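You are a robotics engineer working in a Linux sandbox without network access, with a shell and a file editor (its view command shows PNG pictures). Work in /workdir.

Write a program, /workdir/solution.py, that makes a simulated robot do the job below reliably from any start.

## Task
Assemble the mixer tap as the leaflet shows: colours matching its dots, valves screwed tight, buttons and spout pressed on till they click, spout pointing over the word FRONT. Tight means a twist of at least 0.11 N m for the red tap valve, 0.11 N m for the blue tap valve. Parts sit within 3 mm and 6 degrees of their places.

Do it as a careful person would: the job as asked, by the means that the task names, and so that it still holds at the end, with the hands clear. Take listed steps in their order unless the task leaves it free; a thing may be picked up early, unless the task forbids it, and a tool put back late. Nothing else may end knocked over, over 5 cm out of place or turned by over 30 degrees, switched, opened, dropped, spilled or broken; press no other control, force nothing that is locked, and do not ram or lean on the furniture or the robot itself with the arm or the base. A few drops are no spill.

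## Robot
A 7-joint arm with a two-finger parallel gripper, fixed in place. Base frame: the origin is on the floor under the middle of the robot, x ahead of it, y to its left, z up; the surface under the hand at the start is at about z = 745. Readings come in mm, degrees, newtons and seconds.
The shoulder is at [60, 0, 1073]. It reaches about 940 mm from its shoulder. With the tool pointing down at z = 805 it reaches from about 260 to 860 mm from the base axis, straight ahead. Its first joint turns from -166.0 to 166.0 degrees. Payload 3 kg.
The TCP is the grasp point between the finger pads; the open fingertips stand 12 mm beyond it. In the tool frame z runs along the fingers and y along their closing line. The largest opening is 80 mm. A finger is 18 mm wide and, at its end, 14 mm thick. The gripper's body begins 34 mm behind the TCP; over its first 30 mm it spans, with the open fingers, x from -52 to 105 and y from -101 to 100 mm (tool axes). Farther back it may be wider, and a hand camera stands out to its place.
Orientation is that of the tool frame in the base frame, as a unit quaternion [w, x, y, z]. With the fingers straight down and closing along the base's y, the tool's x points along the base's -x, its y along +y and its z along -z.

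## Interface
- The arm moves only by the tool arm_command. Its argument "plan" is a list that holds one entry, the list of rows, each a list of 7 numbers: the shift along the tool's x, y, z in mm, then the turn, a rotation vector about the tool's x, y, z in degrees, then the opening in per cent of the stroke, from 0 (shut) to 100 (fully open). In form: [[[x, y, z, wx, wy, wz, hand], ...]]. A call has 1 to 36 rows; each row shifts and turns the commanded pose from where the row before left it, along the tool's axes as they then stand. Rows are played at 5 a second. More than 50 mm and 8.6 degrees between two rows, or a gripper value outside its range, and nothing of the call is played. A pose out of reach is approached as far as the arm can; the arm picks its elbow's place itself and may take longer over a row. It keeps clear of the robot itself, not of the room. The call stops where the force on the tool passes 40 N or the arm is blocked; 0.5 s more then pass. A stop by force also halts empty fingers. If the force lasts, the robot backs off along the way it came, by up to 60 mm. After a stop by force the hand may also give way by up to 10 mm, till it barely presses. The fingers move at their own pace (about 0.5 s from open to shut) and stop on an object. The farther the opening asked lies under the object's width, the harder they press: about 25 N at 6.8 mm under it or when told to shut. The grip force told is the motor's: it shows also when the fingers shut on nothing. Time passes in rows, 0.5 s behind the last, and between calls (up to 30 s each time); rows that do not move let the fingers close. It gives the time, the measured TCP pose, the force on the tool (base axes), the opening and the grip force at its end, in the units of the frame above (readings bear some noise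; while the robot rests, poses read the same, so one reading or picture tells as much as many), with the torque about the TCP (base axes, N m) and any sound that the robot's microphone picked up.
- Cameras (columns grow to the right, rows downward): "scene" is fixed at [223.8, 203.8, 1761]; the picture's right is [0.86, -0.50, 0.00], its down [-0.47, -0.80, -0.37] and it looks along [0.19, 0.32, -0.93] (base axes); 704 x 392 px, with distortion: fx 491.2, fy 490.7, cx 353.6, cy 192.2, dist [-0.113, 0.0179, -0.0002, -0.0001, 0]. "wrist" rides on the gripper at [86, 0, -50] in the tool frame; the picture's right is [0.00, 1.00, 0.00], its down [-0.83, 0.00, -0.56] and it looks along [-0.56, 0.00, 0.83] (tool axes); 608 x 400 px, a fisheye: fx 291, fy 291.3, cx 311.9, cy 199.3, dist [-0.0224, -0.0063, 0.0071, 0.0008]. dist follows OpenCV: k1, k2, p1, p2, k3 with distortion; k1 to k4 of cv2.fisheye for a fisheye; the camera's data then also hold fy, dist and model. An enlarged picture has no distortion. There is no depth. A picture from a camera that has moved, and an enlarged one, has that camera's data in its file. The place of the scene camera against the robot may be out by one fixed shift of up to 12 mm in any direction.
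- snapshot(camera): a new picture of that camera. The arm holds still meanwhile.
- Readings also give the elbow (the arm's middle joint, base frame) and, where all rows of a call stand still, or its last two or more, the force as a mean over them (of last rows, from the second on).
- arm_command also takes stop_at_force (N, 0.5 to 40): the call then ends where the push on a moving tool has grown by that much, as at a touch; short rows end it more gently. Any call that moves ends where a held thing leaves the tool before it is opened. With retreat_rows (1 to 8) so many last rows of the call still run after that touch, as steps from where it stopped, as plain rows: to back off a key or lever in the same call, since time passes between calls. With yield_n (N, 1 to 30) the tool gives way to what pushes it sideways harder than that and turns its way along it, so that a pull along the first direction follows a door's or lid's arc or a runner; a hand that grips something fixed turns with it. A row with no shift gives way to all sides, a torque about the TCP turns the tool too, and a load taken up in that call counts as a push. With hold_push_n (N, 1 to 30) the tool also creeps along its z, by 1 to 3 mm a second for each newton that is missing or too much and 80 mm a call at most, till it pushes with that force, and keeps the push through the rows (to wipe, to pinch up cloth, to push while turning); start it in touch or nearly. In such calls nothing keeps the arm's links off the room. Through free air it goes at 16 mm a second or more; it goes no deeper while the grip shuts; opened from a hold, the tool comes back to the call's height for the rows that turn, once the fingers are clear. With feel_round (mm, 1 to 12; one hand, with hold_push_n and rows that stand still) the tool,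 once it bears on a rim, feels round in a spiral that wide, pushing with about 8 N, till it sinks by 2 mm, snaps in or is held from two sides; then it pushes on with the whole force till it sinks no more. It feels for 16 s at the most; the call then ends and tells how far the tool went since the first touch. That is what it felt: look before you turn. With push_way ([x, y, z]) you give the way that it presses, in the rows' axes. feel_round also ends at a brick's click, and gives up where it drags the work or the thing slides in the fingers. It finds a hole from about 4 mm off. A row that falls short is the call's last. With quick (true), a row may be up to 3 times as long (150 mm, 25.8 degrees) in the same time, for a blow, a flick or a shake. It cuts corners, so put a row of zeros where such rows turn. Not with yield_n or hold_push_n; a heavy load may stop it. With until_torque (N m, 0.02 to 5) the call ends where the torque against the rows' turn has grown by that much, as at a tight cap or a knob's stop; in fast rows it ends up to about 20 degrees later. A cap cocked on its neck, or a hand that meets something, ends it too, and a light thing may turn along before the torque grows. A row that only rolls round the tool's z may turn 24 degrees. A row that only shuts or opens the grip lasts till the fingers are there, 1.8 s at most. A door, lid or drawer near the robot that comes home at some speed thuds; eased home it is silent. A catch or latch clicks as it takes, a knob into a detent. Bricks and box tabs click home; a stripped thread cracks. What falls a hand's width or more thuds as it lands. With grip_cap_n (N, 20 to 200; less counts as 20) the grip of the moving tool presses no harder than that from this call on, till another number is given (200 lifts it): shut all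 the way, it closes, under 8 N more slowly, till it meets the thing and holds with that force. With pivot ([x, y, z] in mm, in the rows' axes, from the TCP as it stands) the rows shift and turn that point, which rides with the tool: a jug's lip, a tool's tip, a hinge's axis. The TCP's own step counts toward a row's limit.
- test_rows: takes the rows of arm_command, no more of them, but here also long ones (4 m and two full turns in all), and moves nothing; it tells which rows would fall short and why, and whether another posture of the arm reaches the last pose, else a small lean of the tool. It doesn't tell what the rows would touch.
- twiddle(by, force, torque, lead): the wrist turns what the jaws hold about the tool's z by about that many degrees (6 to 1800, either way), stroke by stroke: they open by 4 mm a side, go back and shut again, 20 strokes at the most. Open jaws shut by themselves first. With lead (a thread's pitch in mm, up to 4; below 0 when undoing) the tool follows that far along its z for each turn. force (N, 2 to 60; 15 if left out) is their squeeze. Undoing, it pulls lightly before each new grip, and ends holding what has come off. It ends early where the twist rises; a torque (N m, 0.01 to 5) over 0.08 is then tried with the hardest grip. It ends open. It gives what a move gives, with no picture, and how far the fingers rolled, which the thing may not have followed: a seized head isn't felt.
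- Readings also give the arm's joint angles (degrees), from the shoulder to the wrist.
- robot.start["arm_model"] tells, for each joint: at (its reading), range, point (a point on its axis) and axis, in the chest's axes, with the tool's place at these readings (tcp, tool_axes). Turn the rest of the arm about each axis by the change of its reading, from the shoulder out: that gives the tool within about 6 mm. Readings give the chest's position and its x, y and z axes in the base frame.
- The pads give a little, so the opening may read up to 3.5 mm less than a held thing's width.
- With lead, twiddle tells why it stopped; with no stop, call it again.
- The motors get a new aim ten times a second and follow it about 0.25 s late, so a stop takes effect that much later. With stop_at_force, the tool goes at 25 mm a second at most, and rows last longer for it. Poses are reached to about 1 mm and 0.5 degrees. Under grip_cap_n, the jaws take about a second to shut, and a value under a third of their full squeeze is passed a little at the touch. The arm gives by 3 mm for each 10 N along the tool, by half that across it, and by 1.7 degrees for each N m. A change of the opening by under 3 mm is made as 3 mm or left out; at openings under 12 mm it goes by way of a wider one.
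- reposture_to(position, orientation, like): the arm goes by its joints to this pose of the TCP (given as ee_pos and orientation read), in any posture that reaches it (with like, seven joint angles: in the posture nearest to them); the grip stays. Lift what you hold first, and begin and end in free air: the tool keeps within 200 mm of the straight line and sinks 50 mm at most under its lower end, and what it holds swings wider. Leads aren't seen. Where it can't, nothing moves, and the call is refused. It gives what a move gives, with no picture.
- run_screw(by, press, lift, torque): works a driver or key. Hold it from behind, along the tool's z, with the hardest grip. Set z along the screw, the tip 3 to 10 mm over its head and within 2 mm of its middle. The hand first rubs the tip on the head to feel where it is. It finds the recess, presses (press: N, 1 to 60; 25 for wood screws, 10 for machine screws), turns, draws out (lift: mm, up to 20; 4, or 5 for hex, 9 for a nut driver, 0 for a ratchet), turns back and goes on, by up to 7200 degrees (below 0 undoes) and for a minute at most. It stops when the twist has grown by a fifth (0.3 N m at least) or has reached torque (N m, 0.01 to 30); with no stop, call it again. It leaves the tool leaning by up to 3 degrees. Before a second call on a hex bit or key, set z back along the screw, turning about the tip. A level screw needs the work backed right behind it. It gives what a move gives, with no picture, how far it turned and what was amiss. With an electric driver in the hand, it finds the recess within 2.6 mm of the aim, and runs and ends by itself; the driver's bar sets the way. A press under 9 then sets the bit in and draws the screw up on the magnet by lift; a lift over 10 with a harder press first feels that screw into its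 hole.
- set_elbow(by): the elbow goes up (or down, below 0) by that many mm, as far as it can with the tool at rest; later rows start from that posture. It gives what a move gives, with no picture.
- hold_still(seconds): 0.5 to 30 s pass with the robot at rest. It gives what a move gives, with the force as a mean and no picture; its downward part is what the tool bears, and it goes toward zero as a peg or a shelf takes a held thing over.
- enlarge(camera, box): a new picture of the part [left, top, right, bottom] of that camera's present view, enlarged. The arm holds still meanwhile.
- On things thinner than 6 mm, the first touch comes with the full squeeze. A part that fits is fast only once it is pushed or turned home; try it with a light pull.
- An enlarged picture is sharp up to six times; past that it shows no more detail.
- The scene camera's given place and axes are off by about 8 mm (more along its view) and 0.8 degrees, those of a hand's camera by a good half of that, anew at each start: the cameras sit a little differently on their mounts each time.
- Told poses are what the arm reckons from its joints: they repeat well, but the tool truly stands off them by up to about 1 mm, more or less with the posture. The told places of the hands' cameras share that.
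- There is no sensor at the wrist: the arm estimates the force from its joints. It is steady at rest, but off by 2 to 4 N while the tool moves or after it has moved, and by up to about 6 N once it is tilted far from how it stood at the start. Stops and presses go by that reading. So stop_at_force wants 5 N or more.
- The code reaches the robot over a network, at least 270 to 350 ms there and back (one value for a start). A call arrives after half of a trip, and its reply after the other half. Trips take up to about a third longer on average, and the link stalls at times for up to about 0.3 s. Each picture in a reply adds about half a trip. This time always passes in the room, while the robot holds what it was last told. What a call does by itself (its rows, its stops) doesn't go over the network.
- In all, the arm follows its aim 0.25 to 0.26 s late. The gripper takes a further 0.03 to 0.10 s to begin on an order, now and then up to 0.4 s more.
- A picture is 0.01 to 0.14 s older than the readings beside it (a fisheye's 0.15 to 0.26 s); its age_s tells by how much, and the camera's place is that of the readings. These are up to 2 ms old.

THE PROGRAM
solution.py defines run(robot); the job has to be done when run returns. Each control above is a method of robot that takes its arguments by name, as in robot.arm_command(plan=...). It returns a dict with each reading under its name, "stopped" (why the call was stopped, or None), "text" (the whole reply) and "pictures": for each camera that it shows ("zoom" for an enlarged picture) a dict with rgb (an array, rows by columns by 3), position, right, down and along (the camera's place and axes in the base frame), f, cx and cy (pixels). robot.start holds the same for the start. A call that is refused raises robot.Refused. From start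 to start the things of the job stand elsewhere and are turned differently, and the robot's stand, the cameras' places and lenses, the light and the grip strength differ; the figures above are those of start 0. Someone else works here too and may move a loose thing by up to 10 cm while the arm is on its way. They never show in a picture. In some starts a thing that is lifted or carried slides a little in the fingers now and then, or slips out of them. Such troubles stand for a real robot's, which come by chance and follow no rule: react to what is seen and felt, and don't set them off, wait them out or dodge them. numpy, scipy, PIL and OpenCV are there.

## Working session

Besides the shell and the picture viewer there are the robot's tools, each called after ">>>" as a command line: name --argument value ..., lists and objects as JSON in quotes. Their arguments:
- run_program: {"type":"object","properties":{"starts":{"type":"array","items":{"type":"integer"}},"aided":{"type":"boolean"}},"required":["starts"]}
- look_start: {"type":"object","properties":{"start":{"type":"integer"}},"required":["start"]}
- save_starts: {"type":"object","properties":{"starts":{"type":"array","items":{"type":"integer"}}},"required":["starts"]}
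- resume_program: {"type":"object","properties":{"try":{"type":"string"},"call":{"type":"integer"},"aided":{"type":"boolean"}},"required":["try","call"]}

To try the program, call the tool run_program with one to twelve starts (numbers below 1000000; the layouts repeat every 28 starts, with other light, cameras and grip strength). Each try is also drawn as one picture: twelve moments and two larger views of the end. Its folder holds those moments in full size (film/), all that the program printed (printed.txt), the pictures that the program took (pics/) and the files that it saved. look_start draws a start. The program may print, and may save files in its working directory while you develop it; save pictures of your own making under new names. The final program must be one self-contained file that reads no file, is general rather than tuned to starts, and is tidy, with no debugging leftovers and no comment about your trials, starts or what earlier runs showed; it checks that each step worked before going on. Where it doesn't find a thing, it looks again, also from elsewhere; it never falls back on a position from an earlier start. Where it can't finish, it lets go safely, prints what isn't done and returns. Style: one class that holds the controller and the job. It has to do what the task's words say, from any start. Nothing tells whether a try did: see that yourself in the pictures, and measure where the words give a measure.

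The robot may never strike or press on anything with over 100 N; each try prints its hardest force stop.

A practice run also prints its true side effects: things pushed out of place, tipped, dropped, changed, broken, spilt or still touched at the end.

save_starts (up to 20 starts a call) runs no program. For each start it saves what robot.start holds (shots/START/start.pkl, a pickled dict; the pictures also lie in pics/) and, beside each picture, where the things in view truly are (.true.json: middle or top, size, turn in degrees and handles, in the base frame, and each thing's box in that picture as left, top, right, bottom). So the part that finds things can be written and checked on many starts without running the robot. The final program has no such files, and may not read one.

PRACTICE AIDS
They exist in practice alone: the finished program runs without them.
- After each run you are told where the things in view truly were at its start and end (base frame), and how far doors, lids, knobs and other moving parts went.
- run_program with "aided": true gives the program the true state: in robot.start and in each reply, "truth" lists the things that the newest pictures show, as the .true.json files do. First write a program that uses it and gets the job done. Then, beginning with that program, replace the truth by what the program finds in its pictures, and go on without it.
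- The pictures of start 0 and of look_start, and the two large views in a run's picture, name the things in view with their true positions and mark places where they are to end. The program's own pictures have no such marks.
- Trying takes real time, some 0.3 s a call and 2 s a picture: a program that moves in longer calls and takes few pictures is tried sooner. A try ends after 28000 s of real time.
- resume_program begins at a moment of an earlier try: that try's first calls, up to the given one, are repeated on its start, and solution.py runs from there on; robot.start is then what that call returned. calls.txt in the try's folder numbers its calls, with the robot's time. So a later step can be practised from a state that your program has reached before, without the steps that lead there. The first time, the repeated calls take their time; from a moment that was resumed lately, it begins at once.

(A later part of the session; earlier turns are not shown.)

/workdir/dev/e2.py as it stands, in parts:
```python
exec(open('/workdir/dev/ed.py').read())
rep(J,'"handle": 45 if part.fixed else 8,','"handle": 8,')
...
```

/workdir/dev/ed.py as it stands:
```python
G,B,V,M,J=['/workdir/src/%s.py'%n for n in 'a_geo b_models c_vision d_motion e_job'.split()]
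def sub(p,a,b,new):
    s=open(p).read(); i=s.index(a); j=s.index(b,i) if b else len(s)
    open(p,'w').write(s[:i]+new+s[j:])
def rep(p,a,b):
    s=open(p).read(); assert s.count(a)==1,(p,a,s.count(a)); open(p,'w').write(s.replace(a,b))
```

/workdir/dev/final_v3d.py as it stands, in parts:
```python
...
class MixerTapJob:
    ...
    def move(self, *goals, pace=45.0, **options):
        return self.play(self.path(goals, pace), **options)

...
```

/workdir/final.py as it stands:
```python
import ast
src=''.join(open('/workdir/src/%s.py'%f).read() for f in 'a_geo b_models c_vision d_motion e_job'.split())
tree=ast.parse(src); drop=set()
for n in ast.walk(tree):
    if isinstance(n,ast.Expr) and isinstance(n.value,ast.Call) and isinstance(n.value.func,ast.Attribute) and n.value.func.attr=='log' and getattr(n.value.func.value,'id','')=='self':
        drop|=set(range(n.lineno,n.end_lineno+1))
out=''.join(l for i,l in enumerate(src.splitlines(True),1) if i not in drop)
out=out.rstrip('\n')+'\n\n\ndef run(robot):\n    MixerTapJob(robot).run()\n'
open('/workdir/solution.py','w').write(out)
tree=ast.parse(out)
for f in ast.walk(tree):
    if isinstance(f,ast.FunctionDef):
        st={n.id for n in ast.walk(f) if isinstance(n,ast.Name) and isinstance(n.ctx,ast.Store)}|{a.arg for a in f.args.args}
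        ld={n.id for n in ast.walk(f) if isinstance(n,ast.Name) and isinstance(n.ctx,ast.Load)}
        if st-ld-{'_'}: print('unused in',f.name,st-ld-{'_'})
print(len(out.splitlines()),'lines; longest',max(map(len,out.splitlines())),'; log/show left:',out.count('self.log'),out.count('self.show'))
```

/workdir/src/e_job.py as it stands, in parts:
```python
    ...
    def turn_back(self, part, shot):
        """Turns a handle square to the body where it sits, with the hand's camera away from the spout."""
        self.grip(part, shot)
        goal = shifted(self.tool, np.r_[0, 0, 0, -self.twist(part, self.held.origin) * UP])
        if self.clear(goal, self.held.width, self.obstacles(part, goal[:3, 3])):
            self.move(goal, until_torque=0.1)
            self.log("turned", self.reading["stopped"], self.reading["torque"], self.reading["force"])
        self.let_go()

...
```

```bash
cd /workdir; cp dev/final_v3d.py solution.py; grep -v '^       \.\.' runs/036_start127/log.txt | cut -c1-220
```

```text
 855.3 stock [-1.77, -0.39, 0.0] -0.53 0.43 v001
 855.3 boards [[[740.14, -399.67, 771.2], 0], [[726.93, 265.79, 771.2], 0]]
 871.6 target [-0.05, -0.08, 0.0] 0.54 v002
 871.6 seat [-0.16, 0.06, 0.58] [-1.01, -0.07, -0.38] 0.45 v003 v004
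 871.6 test every row is in reach
 888.3 near [-0.11, -0.94, -1.69] 0.4 v005
 888.3 both [714.13, -55.43, 834.3] -0.18 [-0.02, 0.01, 1.0] 0.37
 888.3 test every row is in reach
 895.0 width 57.3 lean 0.0 yaw 89.84 
       !! 896.7 arm_command stopped in row 5: the torque grew by the amount asked; the commanded pose is now the measured one [714.5, -55.8, 846.9] [-1.1, 0.8, -0.7] 57.3 [13.0, 37.2, -19.5, 102.1, 17.0, 43.5, 62.9]
 896.7 SPOILED stopped in row 5: the torque grew by the amount asked; the commanded pose is now the measured one [-0.06, -0.18, 0.24]
 911.9 target [-0.04, 0.11, 0.0] 0.48 v006
 911.9 seat [-0.27, -0.43, 0.66] [-0.97, 0.76, 89.35] 0.47 v007 v008
 911.9 test every row is in reach
 923.9 near [0.23, 1.84, -1.35] 0.38 v009
 923.9 both [713.6, -235.71, 834.83] 88.99 [0.0, 0.01, 1.0] 0.36
 923.9 test every row is in reach
 930.6 width 57.3 lean 0.0 yaw -90.99 
 931.8 SPOILED None [0.14, 0.12, 0.13]
 943.8 target [0.16, 0.16, 0.0] 0.55 v010
 943.8 seat [-0.06, 0.11, 0.63] [-0.94, -0.11, 11.74] 0.48 v011 v012
 943.8 test every row is in reach
 960.7 near [-0.08, -1.68, -1.76] 0.39 v013
 960.7 both [714.33, -55.26, 834.83] 11.86 [-0.01, 0.01, 1.0] 0.38
 960.7 test every row is in reach
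 967.4 width 57.3 lean 0.0 yaw 101.87 
       !! 968.7 arm_command stopped in row 2: the torque grew by the amount asked; the commanded pose is now the measured one [714.3, -54.7, 848.0] [0.6, 1.2, -1.1] 57.3 [15.4, 37.6, -22.2, 102.1, 19.2, 44.0, 65.2]
 968.7 turned stopped in row 2: the torque grew by the amount asked; the commanded pose is now the measured one [-0.03, -0.08, 0.18] [0.6, 1.2, -1.1]
 982.5 target [-0.2, -0.14, 0.0] 0.51 v014
 982.5 seat [-0.05, 0.46, 0.01] [-0.32, -0.7, 8.2] 0.5 v015 v016
 982.5 test every row is in reach
 999.4 near [0.38, -1.43, -0.93] 0.39 v017
 999.4 both [714.51, -55.1, 834.69] 8.35 [-0.02, 0.01, 1.0] 0.38
 999.4 test every row is in reach
1006.2 width 57.3 lean 0.0 yaw 98.36 
1007.4 turned None [0.1, -0.06, 0.2] [0.5, 0.0, -1.8]
1021.2 target [0.1, 0.16, 0.0] 0.55 v018
1021.2 seat [-0.15, -0.25, 0.59] [-0.65, -0.15, 0.47] 0.47 v019 v020
1021.2 REVIEWED red side's handle
1036.0 target [-0.1, -0.16, 0.0] 0.47 v021
1036.0 seat [-0.23, -0.18, 0.36] [-0.46, 0.32, 77.39] 0.49 v022 v023
1036.0 test every row is in reach
1049.5 near [0.73, 1.84, -1.76] 0.38 v024
1049.5 both [713.74, -235.44, 834.66] 77.4 [0.0, -0.0, 1.0] 0.36
1049.5 test every row is in reach
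1056.3 width 57.3 lean 0.0 yaw -102.59 
       !! 1057.6 arm_command stopped in row 3: the torque grew by the amount asked; the commanded pose is now the measured one [714.4, -235.4, 847.3] [0.7, -0.1, -1.3] 57.3 [-24.3, 41.3, 5.3, 91.9, -4.7, 46.8, -97.1]
1057.6 turned stopped in row 3: the torque grew by the amount asked; the commanded pose is now the measured one [-0.03, -0.08, 0.22] [0.7, -0.1, -1.3]
1067.2 target [0.07, -0.05, 0.0] 0.46 v025
1067.2 seat [-0.27, -0.09, 0.03] [-0.44, 0.08, 79.62] 0.51 v026 v027
1067.2 test every row is in reach
1081.0 near [0.64, 1.48, -1.16] 0.38 v028
1081.0 both [713.83, -235.41, 834.5] 79.67 [-0.0, -0.01, 1.0] 0.37
1081.0 test every row is in reach
1087.6 width 57.3 lean 0.0 yaw -100.32 
1088.8 turned None [0.01, 0.0, 0.36] [1.2, 1.0, -1.0]
1098.4 target [-0.0, 0.06, 0.0] 0.49 v029
1098.4 seat [-0.4, -0.32, 0.31] [-0.76, -0.21, 0.13] 0.5 v030 v031
1098.4 REVIEWED blue side's handle
```

```bash
cd /workdir; python3 - <<'E'
exec(open('/workdir/dev/ed.py').read())
rep(J,'self.move(goal, until_torque=0.1)','self.move(goal, until_torque=0.6)')
E
python3 final.py && python3 dev/lint.py; cp solution.py dev/final_v4.py; rm -rf dev/src_v4; cp -r src dev/src_v4; diff dev/final_v3d.py solution.py
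```

```text
1565 lines; longest 119 ; log/show left: 0 0
unknown self. set()
unused methods set()
unused attrs set()
undefined set()
unused top set()
long lines []
319c319
<                    lead=None, on_tap=None, misses=[], failed=[], fixed=False, fast=False, done=False,
---
>                    lead=None, on_tap=None, misses=[], failed=[], fixed=False, fast=False, done=False, spin=0,
903a904,915
>     def twist(self, part, pose):
>         """How far the part at that pose is turned from the way it has to stand."""
>         return wrap(heading(pose[:3, 0]) - self.ahead, part.period) if part.period else 0
> 
>     def mark(self, part, done):
>         """Notes whether the part is fitted, and brings the tap's model up to date."""
>         part.done, part.spin, part.pose = done, self.twist(part, part.pose) if done else 0, None
>         self.tap = BODY
>         for p in self.parts:
>             if p.done:
>                 self.tap = joined(self.tap, p.model, frame([0, p.side * 90, p.seat], turn(p.spin * UP)))
> 
1003,1004c1015,1016
<             if tilt and part.kind == "spout":
<                 swivelled = (expected @ frame(axes=turn(yaw * UP)) for yaw in range(0, 360, 4))
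---
>             if part.kind == "handle" and part.fixed or part.kind == "spout" and tilt:
>                 swivelled = (expected @ frame(axes=turn(yaw * UP)) for yaw in range(0, part.period, 4))
1127c1139,1142
<         for yaw in own + np.arange(0, 360, min(part.period, 180) or 15):
---
>         yaws = own + np.arange(0, 360, min(part.period, 180) or 15)
>         if part.kind == "handle" and part.fixed:
>             yaws = [self.ahead + 90 * part.side + self.twist(part, pose)]
>         for yaw in yaws:
1462c1477
<         spin = wrap(heading(off[:3, 0]), part.period) if part.kind in ("handle", "spout") else 0
---
>         spin = self.twist(part, part.pose) if part.kind in ("handle", "spout") else 0
1498,1501c1513
<                 spin = heading(part.pose[:3, 0]) - self.ahead if part.period else 0
<                 self.tap = joined(self.tap, part.model, frame([0, part.side * 90, part.seat], turn(spin * UP)))
<                 part.done, part.pose = True, None
<                 return
---
>                 return self.mark(part, True)
1508a1521,1547
>     def turn_back(self, part, shot):
>         """Turns a handle square to the body where it sits, with the hand's camera away from the spout."""
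>         self.grip(part, shot)
>         goal = shifted(self.tool, np.r_[0, 0, 0, -self.twist(part, self.held.origin) * UP])
>         if self.clear(goal, self.held.width, self.obstacles(part, goal[:3, 3])):
>             self.move(goal, until_torque=0.6)
>         self.let_go()
> 
>     def review(self, part):
>         """Looks again at a handle under its button, since a later step may have turned it."""
>         self.mark(part, False)
>         part.fixed = True
>         for _ in range(5):
>             self.jaws = 60.0
>             try:
>                 shot = self.look_on_tap(part, self.seat_of(part))
>                 if shot and self.in_place(part):
>                     return self.mark(part, True)
>                 if shot:
>                     self.turn_back(part, shot)
>                 else:
>                     self.take_stock()
>             except (Trouble, self.robot.Refused) as trouble:
>                 print(f"Trying again: {trouble}.")
>                 self.recover()
>         raise Trouble(f"the {part.name} is not seen to sit square")
> 
1514a1554,1555
>             for handle in (part for part in self.parts if part.kind == "handle"):
>                 self.review(handle)
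```

>>> run_program --starts '[130,131,132,133,134,135,136,137,138,139]' --aided false

```text
start 130: the program ran to its end; ended at 1000 s after 310 calls; force stops 0; side effects: none; picture: runs/037_start130/film.png
truly, at the start (base frame, mm): tap shroud middle [335.0, 654.0, 784.0], turned -41.0 degrees; cross handle middle [785.0, 134.0, 781.0], turned -45.0 degrees; tap shroud middle [274.0, 707.0, 784.0], turned -41.0 degrees; cross handle middle [852.0, 201.0, 781.0], turned -45.0 degrees; red tap valve middle [292.0, 605.0, 788.0], turned -41.0 degrees; red index button middle [314.0, 752.0, 778.0], turned -41.0 degrees; blue tap valve middle [232.0, 658.0, 788.0], turned -41.0 degrees; blue index button middle [374.0, 699.0, 778.0], turned -41.0 degrees; tap spout middle [759.0, 243.0, 819.0], turned -45.0 degrees; valve holder middle [301.0, 677.0, 758.0], turned -41.0 degrees; tap body middle [573.0, 368.0, 780.0], turned -45.0 degrees
truly, at the end (base frame, mm): tap shroud middle [636.0, 304.0, 820.0], turned -61.0 degrees; cross handle middle [509.0, 431.0, 842.0], turned 45.0 degrees; tap shroud middle [509.0, 432.0, 820.0], turned -69.0 degrees; cross handle middle [636.0, 304.0, 842.0], turned 45.0 degrees; red index button middle [509.0, 431.0, 858.0], turned -62.0 degrees; blue index button middle [636.0, 304.0, 858.0], turned -58.0 degrees; tap spout middle [526.0, 321.0, 862.0], turned -45.0 degrees; tap body middle [573.0, 368.0, 780.0], turned -45.0 degrees; spout holder middle [790.0, 212.0, 781.0], turned -49.0 degrees; mixer tap leaflet middle [790.0, 549.0, 878.0], turned -40.0 degrees
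truly, parts that move: vice handle turns from 0 (shut) to 4900 (open) degrees: 0 at the start, 0 to 0 on the way, 0 at the end; vice jaw slides from -2 (shut) to 55 (open) mm: -2 at the start, -2 to -2 on the way, -2 at the end
Trying again: the blue valve slipped out of the fingers.
Trying again: the blue side's handle slipped out of the fingers.
The tap is assembled.

start 131: the program ran to its end; ended at 899 s after 296 calls; force stops 0; side effects: none; picture: runs/037_start131/film.png
truly, at the start (base frame, mm): tap shroud middle [325.0, 637.0, 784.0], turned -38.0 degrees; cross handle middle [785.0, 134.0, 781.0], turned -45.0 degrees; tap shroud middle [262.0, 686.0, 784.0], turned -38.0 degrees; cross handle middle [852.0, 201.0, 781.0], turned -45.0 degrees; red tap valve middle [285.0, 586.0, 788.0], turned -38.0 degrees; red index button middle [298.0, 734.0, 778.0], turned -38.0 degrees; blue tap valve middle [222.0, 635.0, 788.0], turned -38.0 degrees; blue index button middle [362.0, 685.0, 778.0], turned -38.0 degrees; tap spout middle [759.0, 243.0, 819.0], turned -45.0 degrees; valve holder middle [290.0, 658.0, 758.0], turned -38.0 degrees
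truly, at the end (base frame, mm): tap shroud middle [509.0, 431.0, 820.0], turned -60.0 degrees; cross handle middle [509.0, 431.0, 842.0], turned 45.0 degrees; tap shroud middle [636.0, 304.0, 820.0], turned -66.0 degrees; cross handle middle [636.0, 304.0, 842.0], turned 45.0 degrees; red index button middle [509.0, 431.0, 858.0], turned -63.0 degrees; blue index button middle [636.0, 304.0, 858.0], turned -59.0 degrees; tap spout middle [526.0, 321.0, 862.0], turned -45.0 degrees; tap body middle [573.0, 368.0, 780.0], turned -45.0 degrees; spout holder middle [791.0, 211.0, 781.0], turned -49.0 degrees; mixer tap leaflet middle [745.0, 587.0, 878.0], turned -39.0 degrees
truly, parts that move: vice handle turns from 0 (shut) to 4900 (open) degrees: 0 at the start, 0 to 0 on the way, 0 at the end; vice jaw slides from -2 (shut) to 55 (open) mm: -2 at the start, -2 to -2 on the way, -2 at the end
The tap is assembled.

start 132: the program ran to its end; ended at 2100 s after 438 calls; force stops 0; side effects: none; picture: runs/037_start132/film.png
truly, at the start (base frame, mm): tap shroud middle [256.0, 752.0, 784.0], turned -20.0 degrees; cross handle middle [714.0, 205.0, 781.0], turned -45.0 degrees; tap shroud middle [181.0, 779.0, 784.0], turned -20.0 degrees; cross handle middle [781.0, 272.0, 781.0], turned -45.0 degrees; red tap valve middle [234.0, 691.0, 788.0], turned -20.0 degrees; red index button middle [201.0, 836.0, 778.0], turned -20.0 degrees; blue tap valve middle [159.0, 718.0, 788.0], turned -20.0 degrees; blue index button middle [276.0, 809.0, 778.0], turned -20.0 degrees; tap spout middle [689.0, 314.0, 819.0], turned -45.0 degrees; tap body middle [502.0, 438.0, 780.0], turned -45.0 degrees
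truly, at the end (base frame, mm): tap shroud middle [566.0, 374.0, 820.0], turned -50.0 degrees; cross handle middle [439.0, 502.0, 842.0], turned 45.0 degrees; tap shroud middle [438.0, 501.0, 820.0], turned -57.0 degrees; cross handle middle [565.0, 375.0, 842.0], turned 45.0 degrees; red index button middle [438.0, 502.0, 858.0], turned -55.0 degrees; blue index button middle [566.0, 375.0, 858.0], turned -50.0 degrees; tap spout middle [455.0, 391.0, 862.0], turned -45.0 degrees; tap body middle [502.0, 438.0, 780.0], turned -45.0 degrees; mixer tap leaflet middle [677.0, 664.0, 878.0], turned -45.0 degrees; spout holder middle [725.0, 279.0, 781.0], turned -45.0 degrees
truly, parts that move: vice handle turns from 0 (shut) to 4900 (open) degrees: 0 at the start, 0 to 0 on the way, 0 at the end; vice jaw slides from -2 (shut) to 55 (open) mm: -2 at the start, -2 to -2 on the way, -2 at the end
Trying again: the spout is not where it was seen.
Trying again: the spout is not where it was seen.
Trying again: the fingers met something beside the spout.
Trying again: the spout is not where it was seen.
Trying again: the spout is not where it was seen.
Trying again: the spout is not where it was seen.
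Trying again: the spout is not where it was seen.
Trying again: the spout is not where it was seen.
Trying again: the spout is not where it was seen.
Trying again: the spout is not where it was seen.
Trying again: the spout is not where it was seen.
Trying again: the fingers met something beside the spout.
Trying again: the spout is not where it was seen.
Trying again: the fingers met something beside the spout.
Trying again: the fingers met something beside the spout.
Giving up: the spout could not be fitted.
Not done: spout.

start 133: the program ran to its end; ended at 1111 s after 328 calls; force stops 0; side effects: none; picture: runs/037_start133/film.png
truly, at the start (base frame, mm): tap shroud middle [342.0, 706.0, 784.0], turned -46.0 degrees; cross handle middle [785.0, 205.0, 781.0], turned -45.0 degrees; tap shroud middle [287.0, 764.0, 784.0], turned -46.0 degrees; cross handle middle [852.0, 272.0, 781.0], turned -45.0 degrees; red tap valve middle [295.0, 661.0, 788.0], turned -46.0 degrees; red index button middle [330.0, 805.0, 778.0], turned -46.0 degrees; blue tap valve middle [240.0, 719.0, 788.0], turned -46.0 degrees; blue index button middle [385.0, 748.0, 778.0], turned -46.0 degrees; tap spout middle [759.0, 314.0, 819.0], turned -45.0 degrees; valve holder middle [311.0, 732.0, 758.0], turned -46.0 degrees
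truly, at the end (base frame, mm): tap shroud middle [509.0, 501.0, 820.0], turned -62.0 degrees; cross handle middle [509.0, 501.0, 842.0], turned 45.0 degrees; tap shroud middle [635.0, 373.0, 820.0], turned -68.0 degrees; cross handle middle [634.0, 373.0, 842.0], turned 42.0 degrees; red index button middle [509.0, 501.0, 858.0], turned -74.0 degrees; blue index button middle [635.0, 373.0, 858.0], turned -60.0 degrees; tap spout middle [524.0, 391.0, 862.0], turned -46.0 degrees; tap body middle [572.0, 437.0, 780.0], turned -46.0 degrees; spout holder middle [788.0, 282.0, 781.0], turned -51.0 degrees; mixer tap leaflet middle [743.0, 646.0, 878.0], turned -46.0 degrees
truly, parts that move: vice handle turns from 0 (shut) to 4900 (open) degrees: 0 at the start, 0 to 0 on the way, 0 at the end; vice jaw slides from -2 (shut) to 55 (open) mm: -2 at the start, -2 to -2 on the way, -2 at the end
Trying again: the blue side's handle slipped out of the fingers.
Trying again: the blue side's handle is not where it was seen.
The tap is assembled.

start 134: the program ran to its end; ended at 1194 s after 396 calls; force stops 0; side effects: none; picture: runs/037_start134/film.png
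truly, at the start (base frame, mm): tap shroud middle [352.0, 667.0, 784.0], turned -40.0 degrees; cross handle middle [820.0, 170.0, 781.0], turned -45.0 degrees; tap shroud middle [291.0, 718.0, 784.0], turned -40.0 degrees; cross handle middle [887.0, 237.0, 781.0], turned -45.0 degrees; red tap valve middle [310.0, 617.0, 788.0], turned -40.0 degrees; red index button middle [329.0, 764.0, 778.0], turned -40.0 degrees; blue tap valve middle [249.0, 669.0, 788.0], turned -40.0 degrees; blue index button middle [391.0, 713.0, 778.0], turned -40.0 degrees; tap spout middle [795.0, 278.0, 819.0], turned -45.0 degrees; tap body middle [608.0, 403.0, 780.0], turned -45.0 degrees
truly, at the end (base frame, mm): tap shroud middle [545.0, 467.0, 820.0], turned -61.0 degrees; cross handle middle [544.0, 467.0, 842.0], turned 45.0 degrees; tap shroud middle [672.0, 340.0, 820.0], turned -67.0 degrees; cross handle middle [671.0, 339.0, 842.0], turned 45.0 degrees; red index button middle [544.0, 467.0, 858.0], turned -48.0 degrees; blue index button middle [671.0, 339.0, 858.0], turned -60.0 degrees; tap spout middle [561.0, 356.0, 862.0], turned -45.0 degrees; tap body middle [608.0, 403.0, 780.0], turned -45.0 degrees; spout holder middle [813.0, 242.0, 781.0], turned -53.0 degrees; mixer tap leaflet middle [830.0, 566.0, 878.0], turned -46.0 degrees
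truly, parts that move: vice handle turns from 0 (shut) to 4900 (open) degrees: 0 at the start, 0 to 0 on the way, 0 at the end; vice jaw slides from -2 (shut) to 55 (open) mm: -2 at the start, -2 to -2 on the way, -2 at the end
Trying again: the red button is not where it was seen.
The tap is assembled.

start 135: the program ran to its end; ended at 1030 s after 314 calls; force stops 0; side effects: none; picture: runs/037_start135/film.png
truly, at the start (base frame, mm): tap shroud middle [351.0, 602.0, 784.0], turned -40.0 degrees; cross handle middle [820.0, 99.0, 781.0], turned -45.0 degrees; tap shroud middle [291.0, 654.0, 784.0], turned -40.0 degrees; cross handle middle [887.0, 166.0, 781.0], turned -45.0 degrees; red tap valve middle [309.0, 553.0, 788.0], turned -40.0 degrees; red index button middle [329.0, 700.0, 778.0], turned -40.0 degrees; blue tap valve middle [248.0, 605.0, 788.0], turned -40.0 degrees; blue index button middle [390.0, 648.0, 778.0], turned -40.0 degrees; tap spout middle [795.0, 208.0, 819.0], turned -45.0 degrees; valve holder middle [318.0, 624.0, 758.0], turned -40.0 degrees
truly, at the end (base frame, mm): tap shroud middle [544.0, 396.0, 820.0], turned -60.0 degrees; cross handle middle [544.0, 396.0, 842.0], turned 45.0 degrees; tap shroud middle [672.0, 268.0, 820.0], turned -68.0 degrees; cross handle middle [672.0, 268.0, 842.0], turned 45.0 degrees; red index button middle [544.0, 396.0, 858.0], turned -61.0 degrees; blue index button middle [672.0, 269.0, 858.0], turned -59.0 degrees; tap spout middle [561.0, 285.0, 862.0], turned -45.0 degrees; tap body middle [608.0, 332.0, 780.0], turned -45.0 degrees; spout holder middle [822.0, 177.0, 781.0], turned -52.0 degrees; mixer tap leaflet middle [821.0, 528.0, 878.0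], turned -37.0 degrees
truly, parts that move: vice handle turns from 0 (shut) to 4900 (open) degrees: 0 at the start, 0 to 0 on the way, 0 at the end; vice jaw slides from -2 (shut) to 55 (open) mm: -2 at the start, -2 to -2 on the way, -2 at the end
Trying again: the blue side's shroud is not where it was seen.
The tap is assembled.

start 136: the program ran to its end; ended at 4432 s after 561 calls; force stops 0; side effects: none; picture: runs/037_start136/film.png
truly, at the start (base frame, mm): tap shroud middle [338.0, 707.0, 784.0], turned -39.0 degrees; cross handle middle [785.0, 205.0, 781.0], turned -45.0 degrees; tap shroud middle [275.0, 757.0, 784.0], turned -39.0 degrees; cross handle middle [852.0, 272.0, 781.0], turned -45.0 degrees; red tap valve middle [297.0, 656.0, 788.0], turned -39.0 degrees; red index button middle [313.0, 804.0, 778.0], turned -39.0 degrees; blue tap valve middle [235.0, 706.0, 788.0], turned -39.0 degrees; blue index button middle [375.0, 754.0, 778.0], turned -39.0 degrees; tap spout middle [759.0, 314.0, 819.0], turned -45.0 degrees
truly, at the end (base frame, mm): tap shroud middle [338.0, 707.0, 784.0], turned -39.0 degrees; cross handle middle [785.0, 205.0, 781.0], turned -45.0 degrees; tap shroud middle [275.0, 757.0, 784.0], turned -39.0 degrees; cross handle middle [852.0, 272.0, 781.0], turned -45.0 degrees; red tap valve middle [509.0, 502.0, 824.0], turned 15.0 degrees; red index button middle [313.0, 804.0, 778.0], turned -39.0 degrees; blue tap valve middle [571.0, 390.0, 767.0], turned 170.0 degrees; blue index button middle [375.0, 754.0, 778.0], turned -39.0 degrees; tap spout middle [759.0, 314.0, 819.0], turned -45.0 degrees; tap body middle [573.0, 438.0, 780.0], turned -45.0 degrees; spout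 holder middle [796.0, 279.0, 781.0], turned -45.0 degrees
truly, parts that move: vice handle turns from 0 (shut) to 4900 (open) degrees: 0 at the start, 0 to 0 on the way, 0 at the end
Trying again: the blue valve slipped out of the fingers.
Trying again: the blue valve slipped out of the fingers.
Trying again: the blue valve slipped out of the fingers.
Trying again: the blue valve slipped out of the fingers.
Trying again: the blue valve is not where it was seen.
Trying again: the blue valve is not where it was seen.
Trying again: the blue valve is not where it was seen.
Giving up: the blue valve was not found.
Not done: blue valve, red side's shroud, blue side's shroud, red side's handle, blue side's handle, red button, blue button, spout.

start 137: the program ran to its end; ended at 1115 s after 346 calls; force stops 0; side effects: none; picture: runs/037_start137/film.png
truly, at the start (base frame, mm): tap shroud middle [331.0, 635.0, 784.0], turned -53.0 degrees; cross handle middle [785.0, 134.0, 781.0], turned -45.0 degrees; tap shroud middle [283.0, 700.0, 784.0], turned -53.0 degrees; cross handle middle [852.0, 202.0, 781.0], turned -45.0 degrees; red tap valve middle [279.0, 597.0, 788.0], turned -53.0 degrees; red index button middle [331.0, 735.0, 778.0], turned -53.0 degrees; blue tap valve middle [231.0, 661.0, 788.0], turned -53.0 degrees; blue index button middle [379.0, 671.0, 778.0], turned -53.0 degrees; tap spout middle [759.0, 243.0, 819.0], turned -45.0 degrees; tap body middle [573.0, 368.0, 780.0], turned -45.0 degrees
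truly, at the end (base frame, mm): tap shroud middle [508.0, 431.0, 820.0], turned -75.0 degrees; cross handle middle [508.0, 431.0, 842.0], turned 45.0 degrees; tap shroud middle [635.0, 303.0, 820.0], turned -81.0 degrees; cross handle middle [636.0, 303.0, 842.0], turned 45.0 degrees; red index button middle [509.0, 431.0, 858.0], turned -79.0 degrees; blue index button middle [636.0, 304.0, 858.0], turned -69.0 degrees; tap spout middle [525.0, 320.0, 862.0], turned -45.0 degrees; tap body middle [572.0, 367.0, 780.0], turned -45.0 degrees; spout holder middle [790.0, 210.0, 781.0], turned -48.0 degrees; mixer tap leaflet middle [696.0, 637.0, 878.0], turned -43.0 degrees
truly, parts that move: vice handle turns from 0 (shut) to 4900 (open) degrees: 0 at the start, 0 to 0 on the way, 0 at the end; vice jaw slides from -2 (shut) to 55 (open) mm: -2 at the start, -2 to -2 on the way, -2 at the end
Trying again: the red valve slipped out of the fingers.
The tap is assembled.

start 138: the program ran to its end; ended at 864 s after 284 calls; force stops 0; side effects: none; picture: runs/037_start138/film.png
truly, at the start (base frame, mm): tap shroud middle [262.0, 693.0, 784.0], turned -45.0 degrees; cross handle middle [714.0, 205.0, 781.0], turned -45.0 degrees; tap shroud middle [205.0, 749.0, 784.0], turned -45.0 degrees; cross handle middle [781.0, 272.0, 781.0], turned -45.0 degrees; red tap valve middle [216.0, 647.0, 788.0], turned -45.0 degrees; red index button middle [248.0, 792.0, 778.0], turned -45.0 degrees; blue tap valve middle [159.0, 704.0, 788.0], turned -45.0 degrees; blue index button middle [304.0, 735.0, 778.0], turned -45.0 degrees; tap spout middle [689.0, 314.0, 819.0], turned -45.0 degrees
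truly, at the end (base frame, mm): tap shroud middle [438.0, 502.0, 820.0], turned -74.0 degrees; cross handle middle [438.0, 502.0, 842.0], turned 45.0 degrees; tap shroud middle [566.0, 375.0, 820.0], turned -79.0 degrees; cross handle middle [566.0, 375.0, 842.0], turned 45.0 degrees; red index button middle [439.0, 502.0, 858.0], turned -77.0 degrees; blue index button middle [566.0, 375.0, 858.0], turned -71.0 degrees; tap spout middle [455.0, 392.0, 862.0], turned -45.0 degrees; tap body middle [502.0, 438.0, 780.0], turned -45.0 degrees; spout holder middle [725.0, 279.0, 781.0], turned -45.0 degrees; mixer tap leaflet middle [691.0, 625.0, 878.0], turned -42.0 degrees
truly, parts that move: vice handle turns from 0 (shut) to 4900 (open) degrees: 0 at the start, 0 to 0 on the way, 0 at the end; vice jaw slides from -2 (shut) to 55 (open) mm: -2 at the start, -2 to -2 on the way, -2 at the end
The tap is assembled.

start 139: the program ran to its end; ended at 896 s after 278 calls; force stops 0; side effects: none; picture: runs/037_start139/film.png
truly, at the start (base frame, mm): tap shroud middle [244.0, 736.0, 784.0], turned -45.0 degrees; cross handle middle [679.0, 240.0, 781.0], turned -45.0 degrees; tap shroud middle [187.0, 792.0, 784.0], turned -45.0 degrees; cross handle middle [746.0, 307.0, 781.0], turned -45.0 degrees; red tap valve middle [198.0, 690.0, 788.0], turned -45.0 degrees; red index button middle [229.0, 835.0, 778.0], turned -45.0 degrees; blue tap valve middle [141.0, 746.0, 788.0], turned -45.0 degrees; blue index button middle [286.0, 779.0, 778.0], turned -45.0 degrees; tap spout middle [653.0, 349.0, 819.0], turned -45.0 degrees; tap body middle [467.0, 474.0, 780.0], turned -45.0 degrees; spout holder middle [689.0, 315.0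, 781.0], turned -45.0 degrees
truly, at the end (base frame, mm): tap shroud middle [404.0, 537.0, 820.0], turned -76.0 degrees; cross handle middle [404.0, 537.0, 842.0], turned 44.0 degrees; tap shroud middle [530.0, 409.0, 820.0], turned -81.0 degrees; cross handle middle [531.0, 410.0, 842.0], turned 44.0 degrees; red index button middle [403.0, 537.0, 858.0], turned -79.0 degrees; blue index button middle [530.0, 410.0, 858.0], turned -74.0 degrees; tap spout middle [420.0, 427.0, 862.0], turned -45.0 degrees; tap body middle [467.0, 473.0, 780.0], turned -45.0 degrees; spout holder middle [689.0, 315.0, 781.0], turned -45.0 degrees; mixer tap leaflet middle [619.0, 717.0, 878.0], turned -43.0 degrees
truly, parts that move: vice handle turns from 0 (shut) to 4900 (open) degrees: 0 at the start, 0 to 0 on the way, 0 at the end; vice jaw slides from -2 (shut) to 55 (open) mm: -2 at the start, -2 to -2 on the way, -2 at the end
The tap is assembled.
```

```bash
cd /workdir; cmp solution.py runs/037_start130/solution.py && echo "solution.py is the file that was run"; awk '{print $NF}' runs/037_start132/calls.txt | sed -n 245,290p | tr '\n' ' '; echo; sed -n 255,282p runs/037_start132/calls.txt | tr '\n' ';'; echo; sed -n 262,290p runs/037_start138/calls.txt | tr '\n' ';'
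```

```text
solution.py is the file that was run
arm_command arm_command arm_command enlarge arm_command hold_still arm_command arm_command hold_still arm_command arm_command arm_command arm_command arm_command arm_command arm_command arm_command arm_command arm_command enlarge arm_command enlarge arm_command snapshot arm_command enlarge arm_command enlarge arm_command enlarge arm_command enlarge test_rows arm_command arm_command arm_command enlarge arm_command arm_command enlarge arm_command enlarge test_rows arm_command arm_command enlarge 
255 834.7 s arm_command;256 835.7 s arm_command;257 836.8 s arm_command;258 837.8 s arm_command;259 838.9 s arm_command;260 839.9 s arm_command;261 841.8 s arm_command;262 843.0 s arm_command;263 844.2 s arm_command;264 844.6 s enlarge;265 847.9 s arm_command;266 848.3 s enlarge;267 865.9 s arm_command;268 866.2 s snapshot;269 887.7 s arm_command;270 888.0 s enlarge;271 920.4 s arm_command;272 920.8 s enlarge;273 934.5 s arm_command;274 934.8 s enlarge;275 967.1 s arm_command;276 967.4 s enlarge;277 980.1 s test_rows;278 988.2 s arm_command;279 989.6 s arm_command;280 990.7 s arm_command;281 991.0 s enlarge;282 999.8 s arm_command;
262 814.4 s arm_command;263 815.4 s arm_command;264 816.4 s arm_command;265 817.5 s arm_command;266 818.5 s arm_command;267 819.5 s arm_command;268 821.6 s arm_command;269 822.9 s arm_command;270 823.9 s arm_command;271 824.2 s enlarge;272 827.5 s arm_command;273 827.9 s enlarge;274 837.3 s arm_command;275 838.5 s arm_command;276 838.8 s enlarge;277 842.1 s arm_command;278 842.4 s enlarge;279 851.5 s arm_command;280 852.7 s arm_command;281 853.1 s enlarge;282 856.4 s arm_command;283 856.8 s enlarge;284 864.2 s arm_command;
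```

View /workdir/runs/037_start132/film.png

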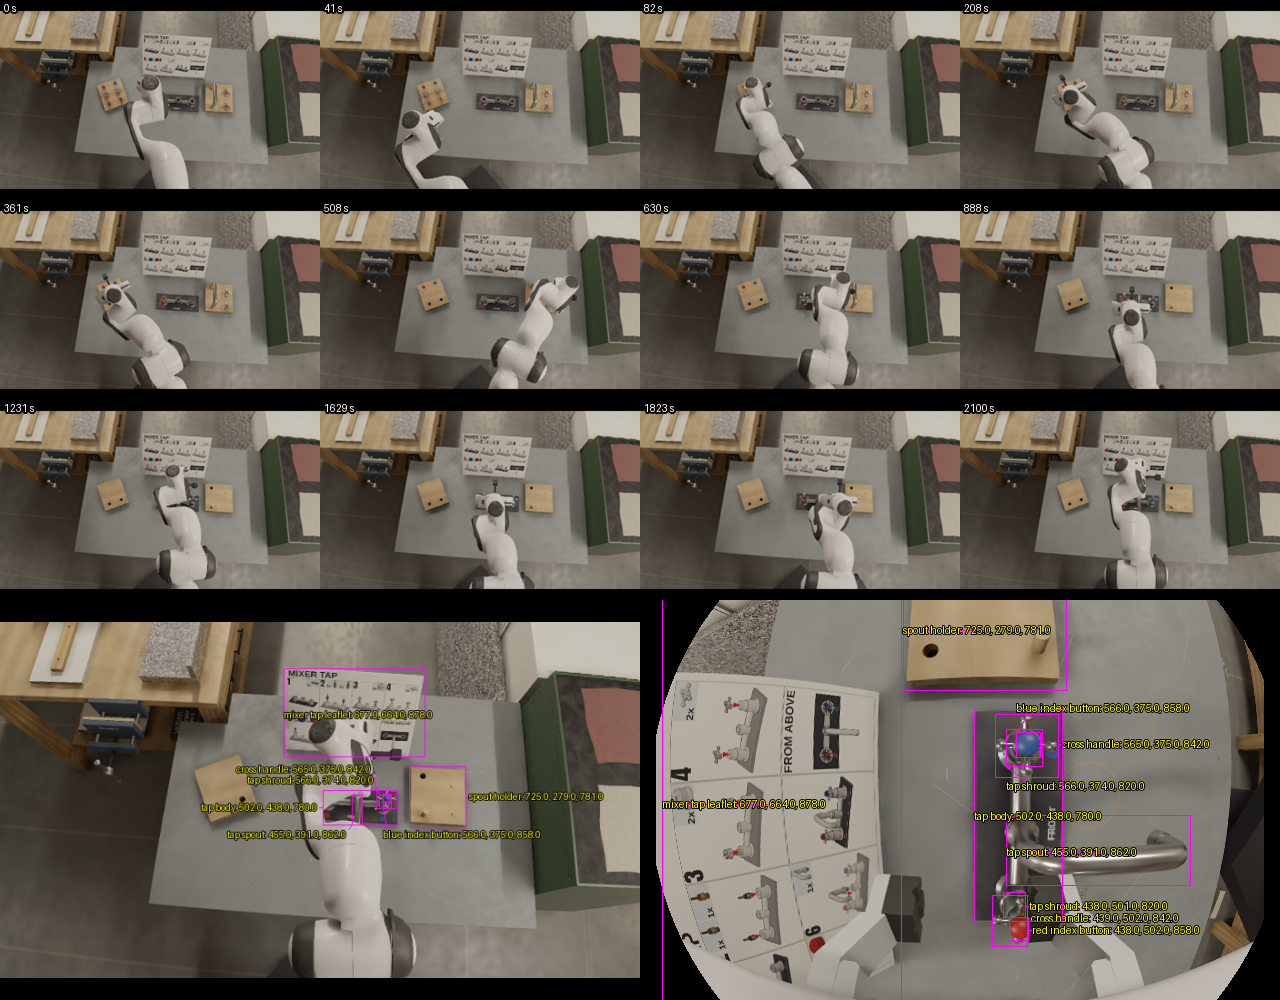

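View /workdir/runs/037_start136/film.png

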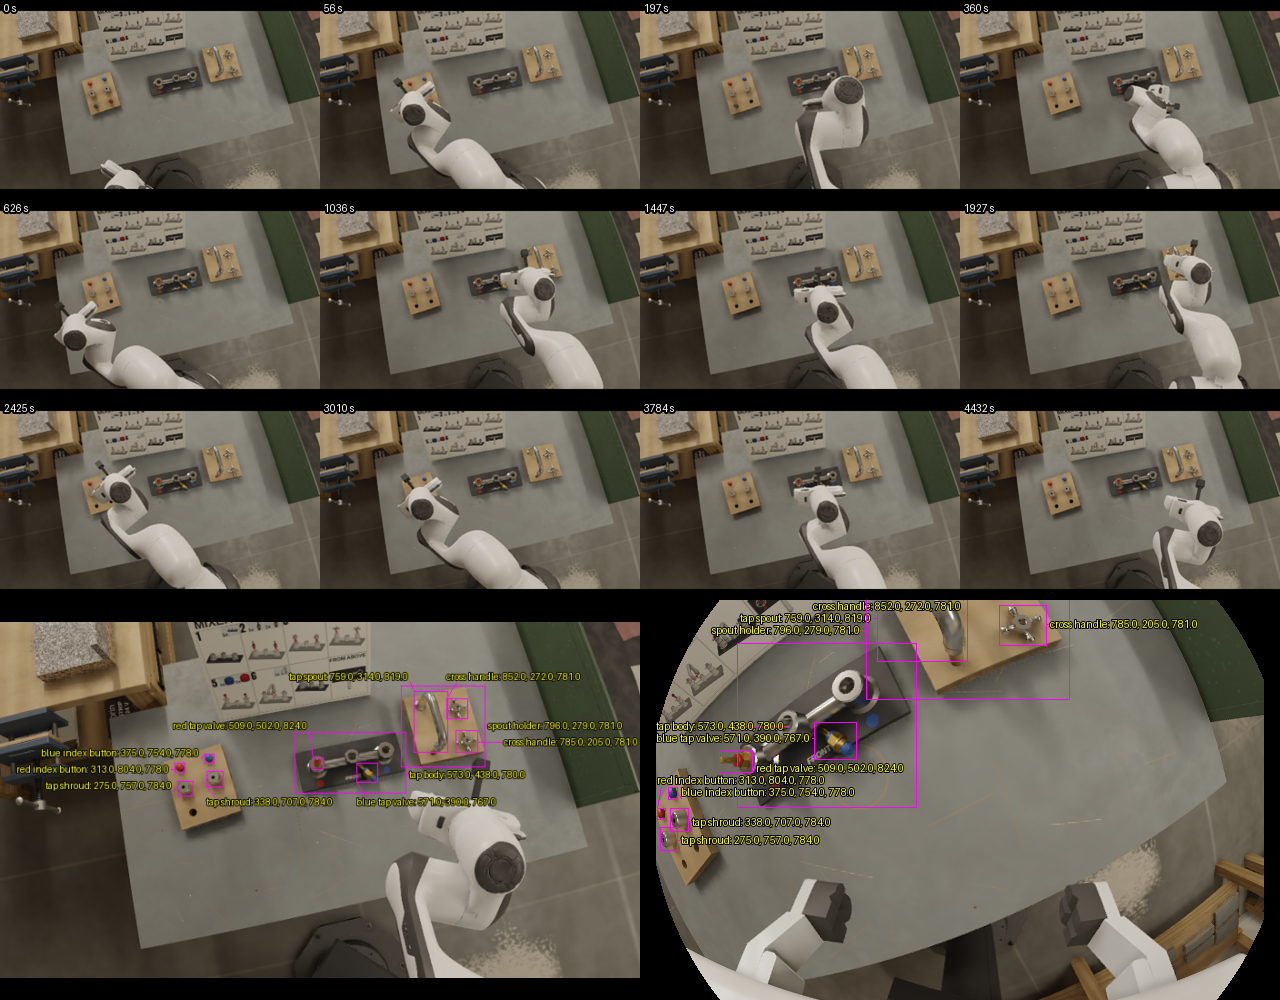

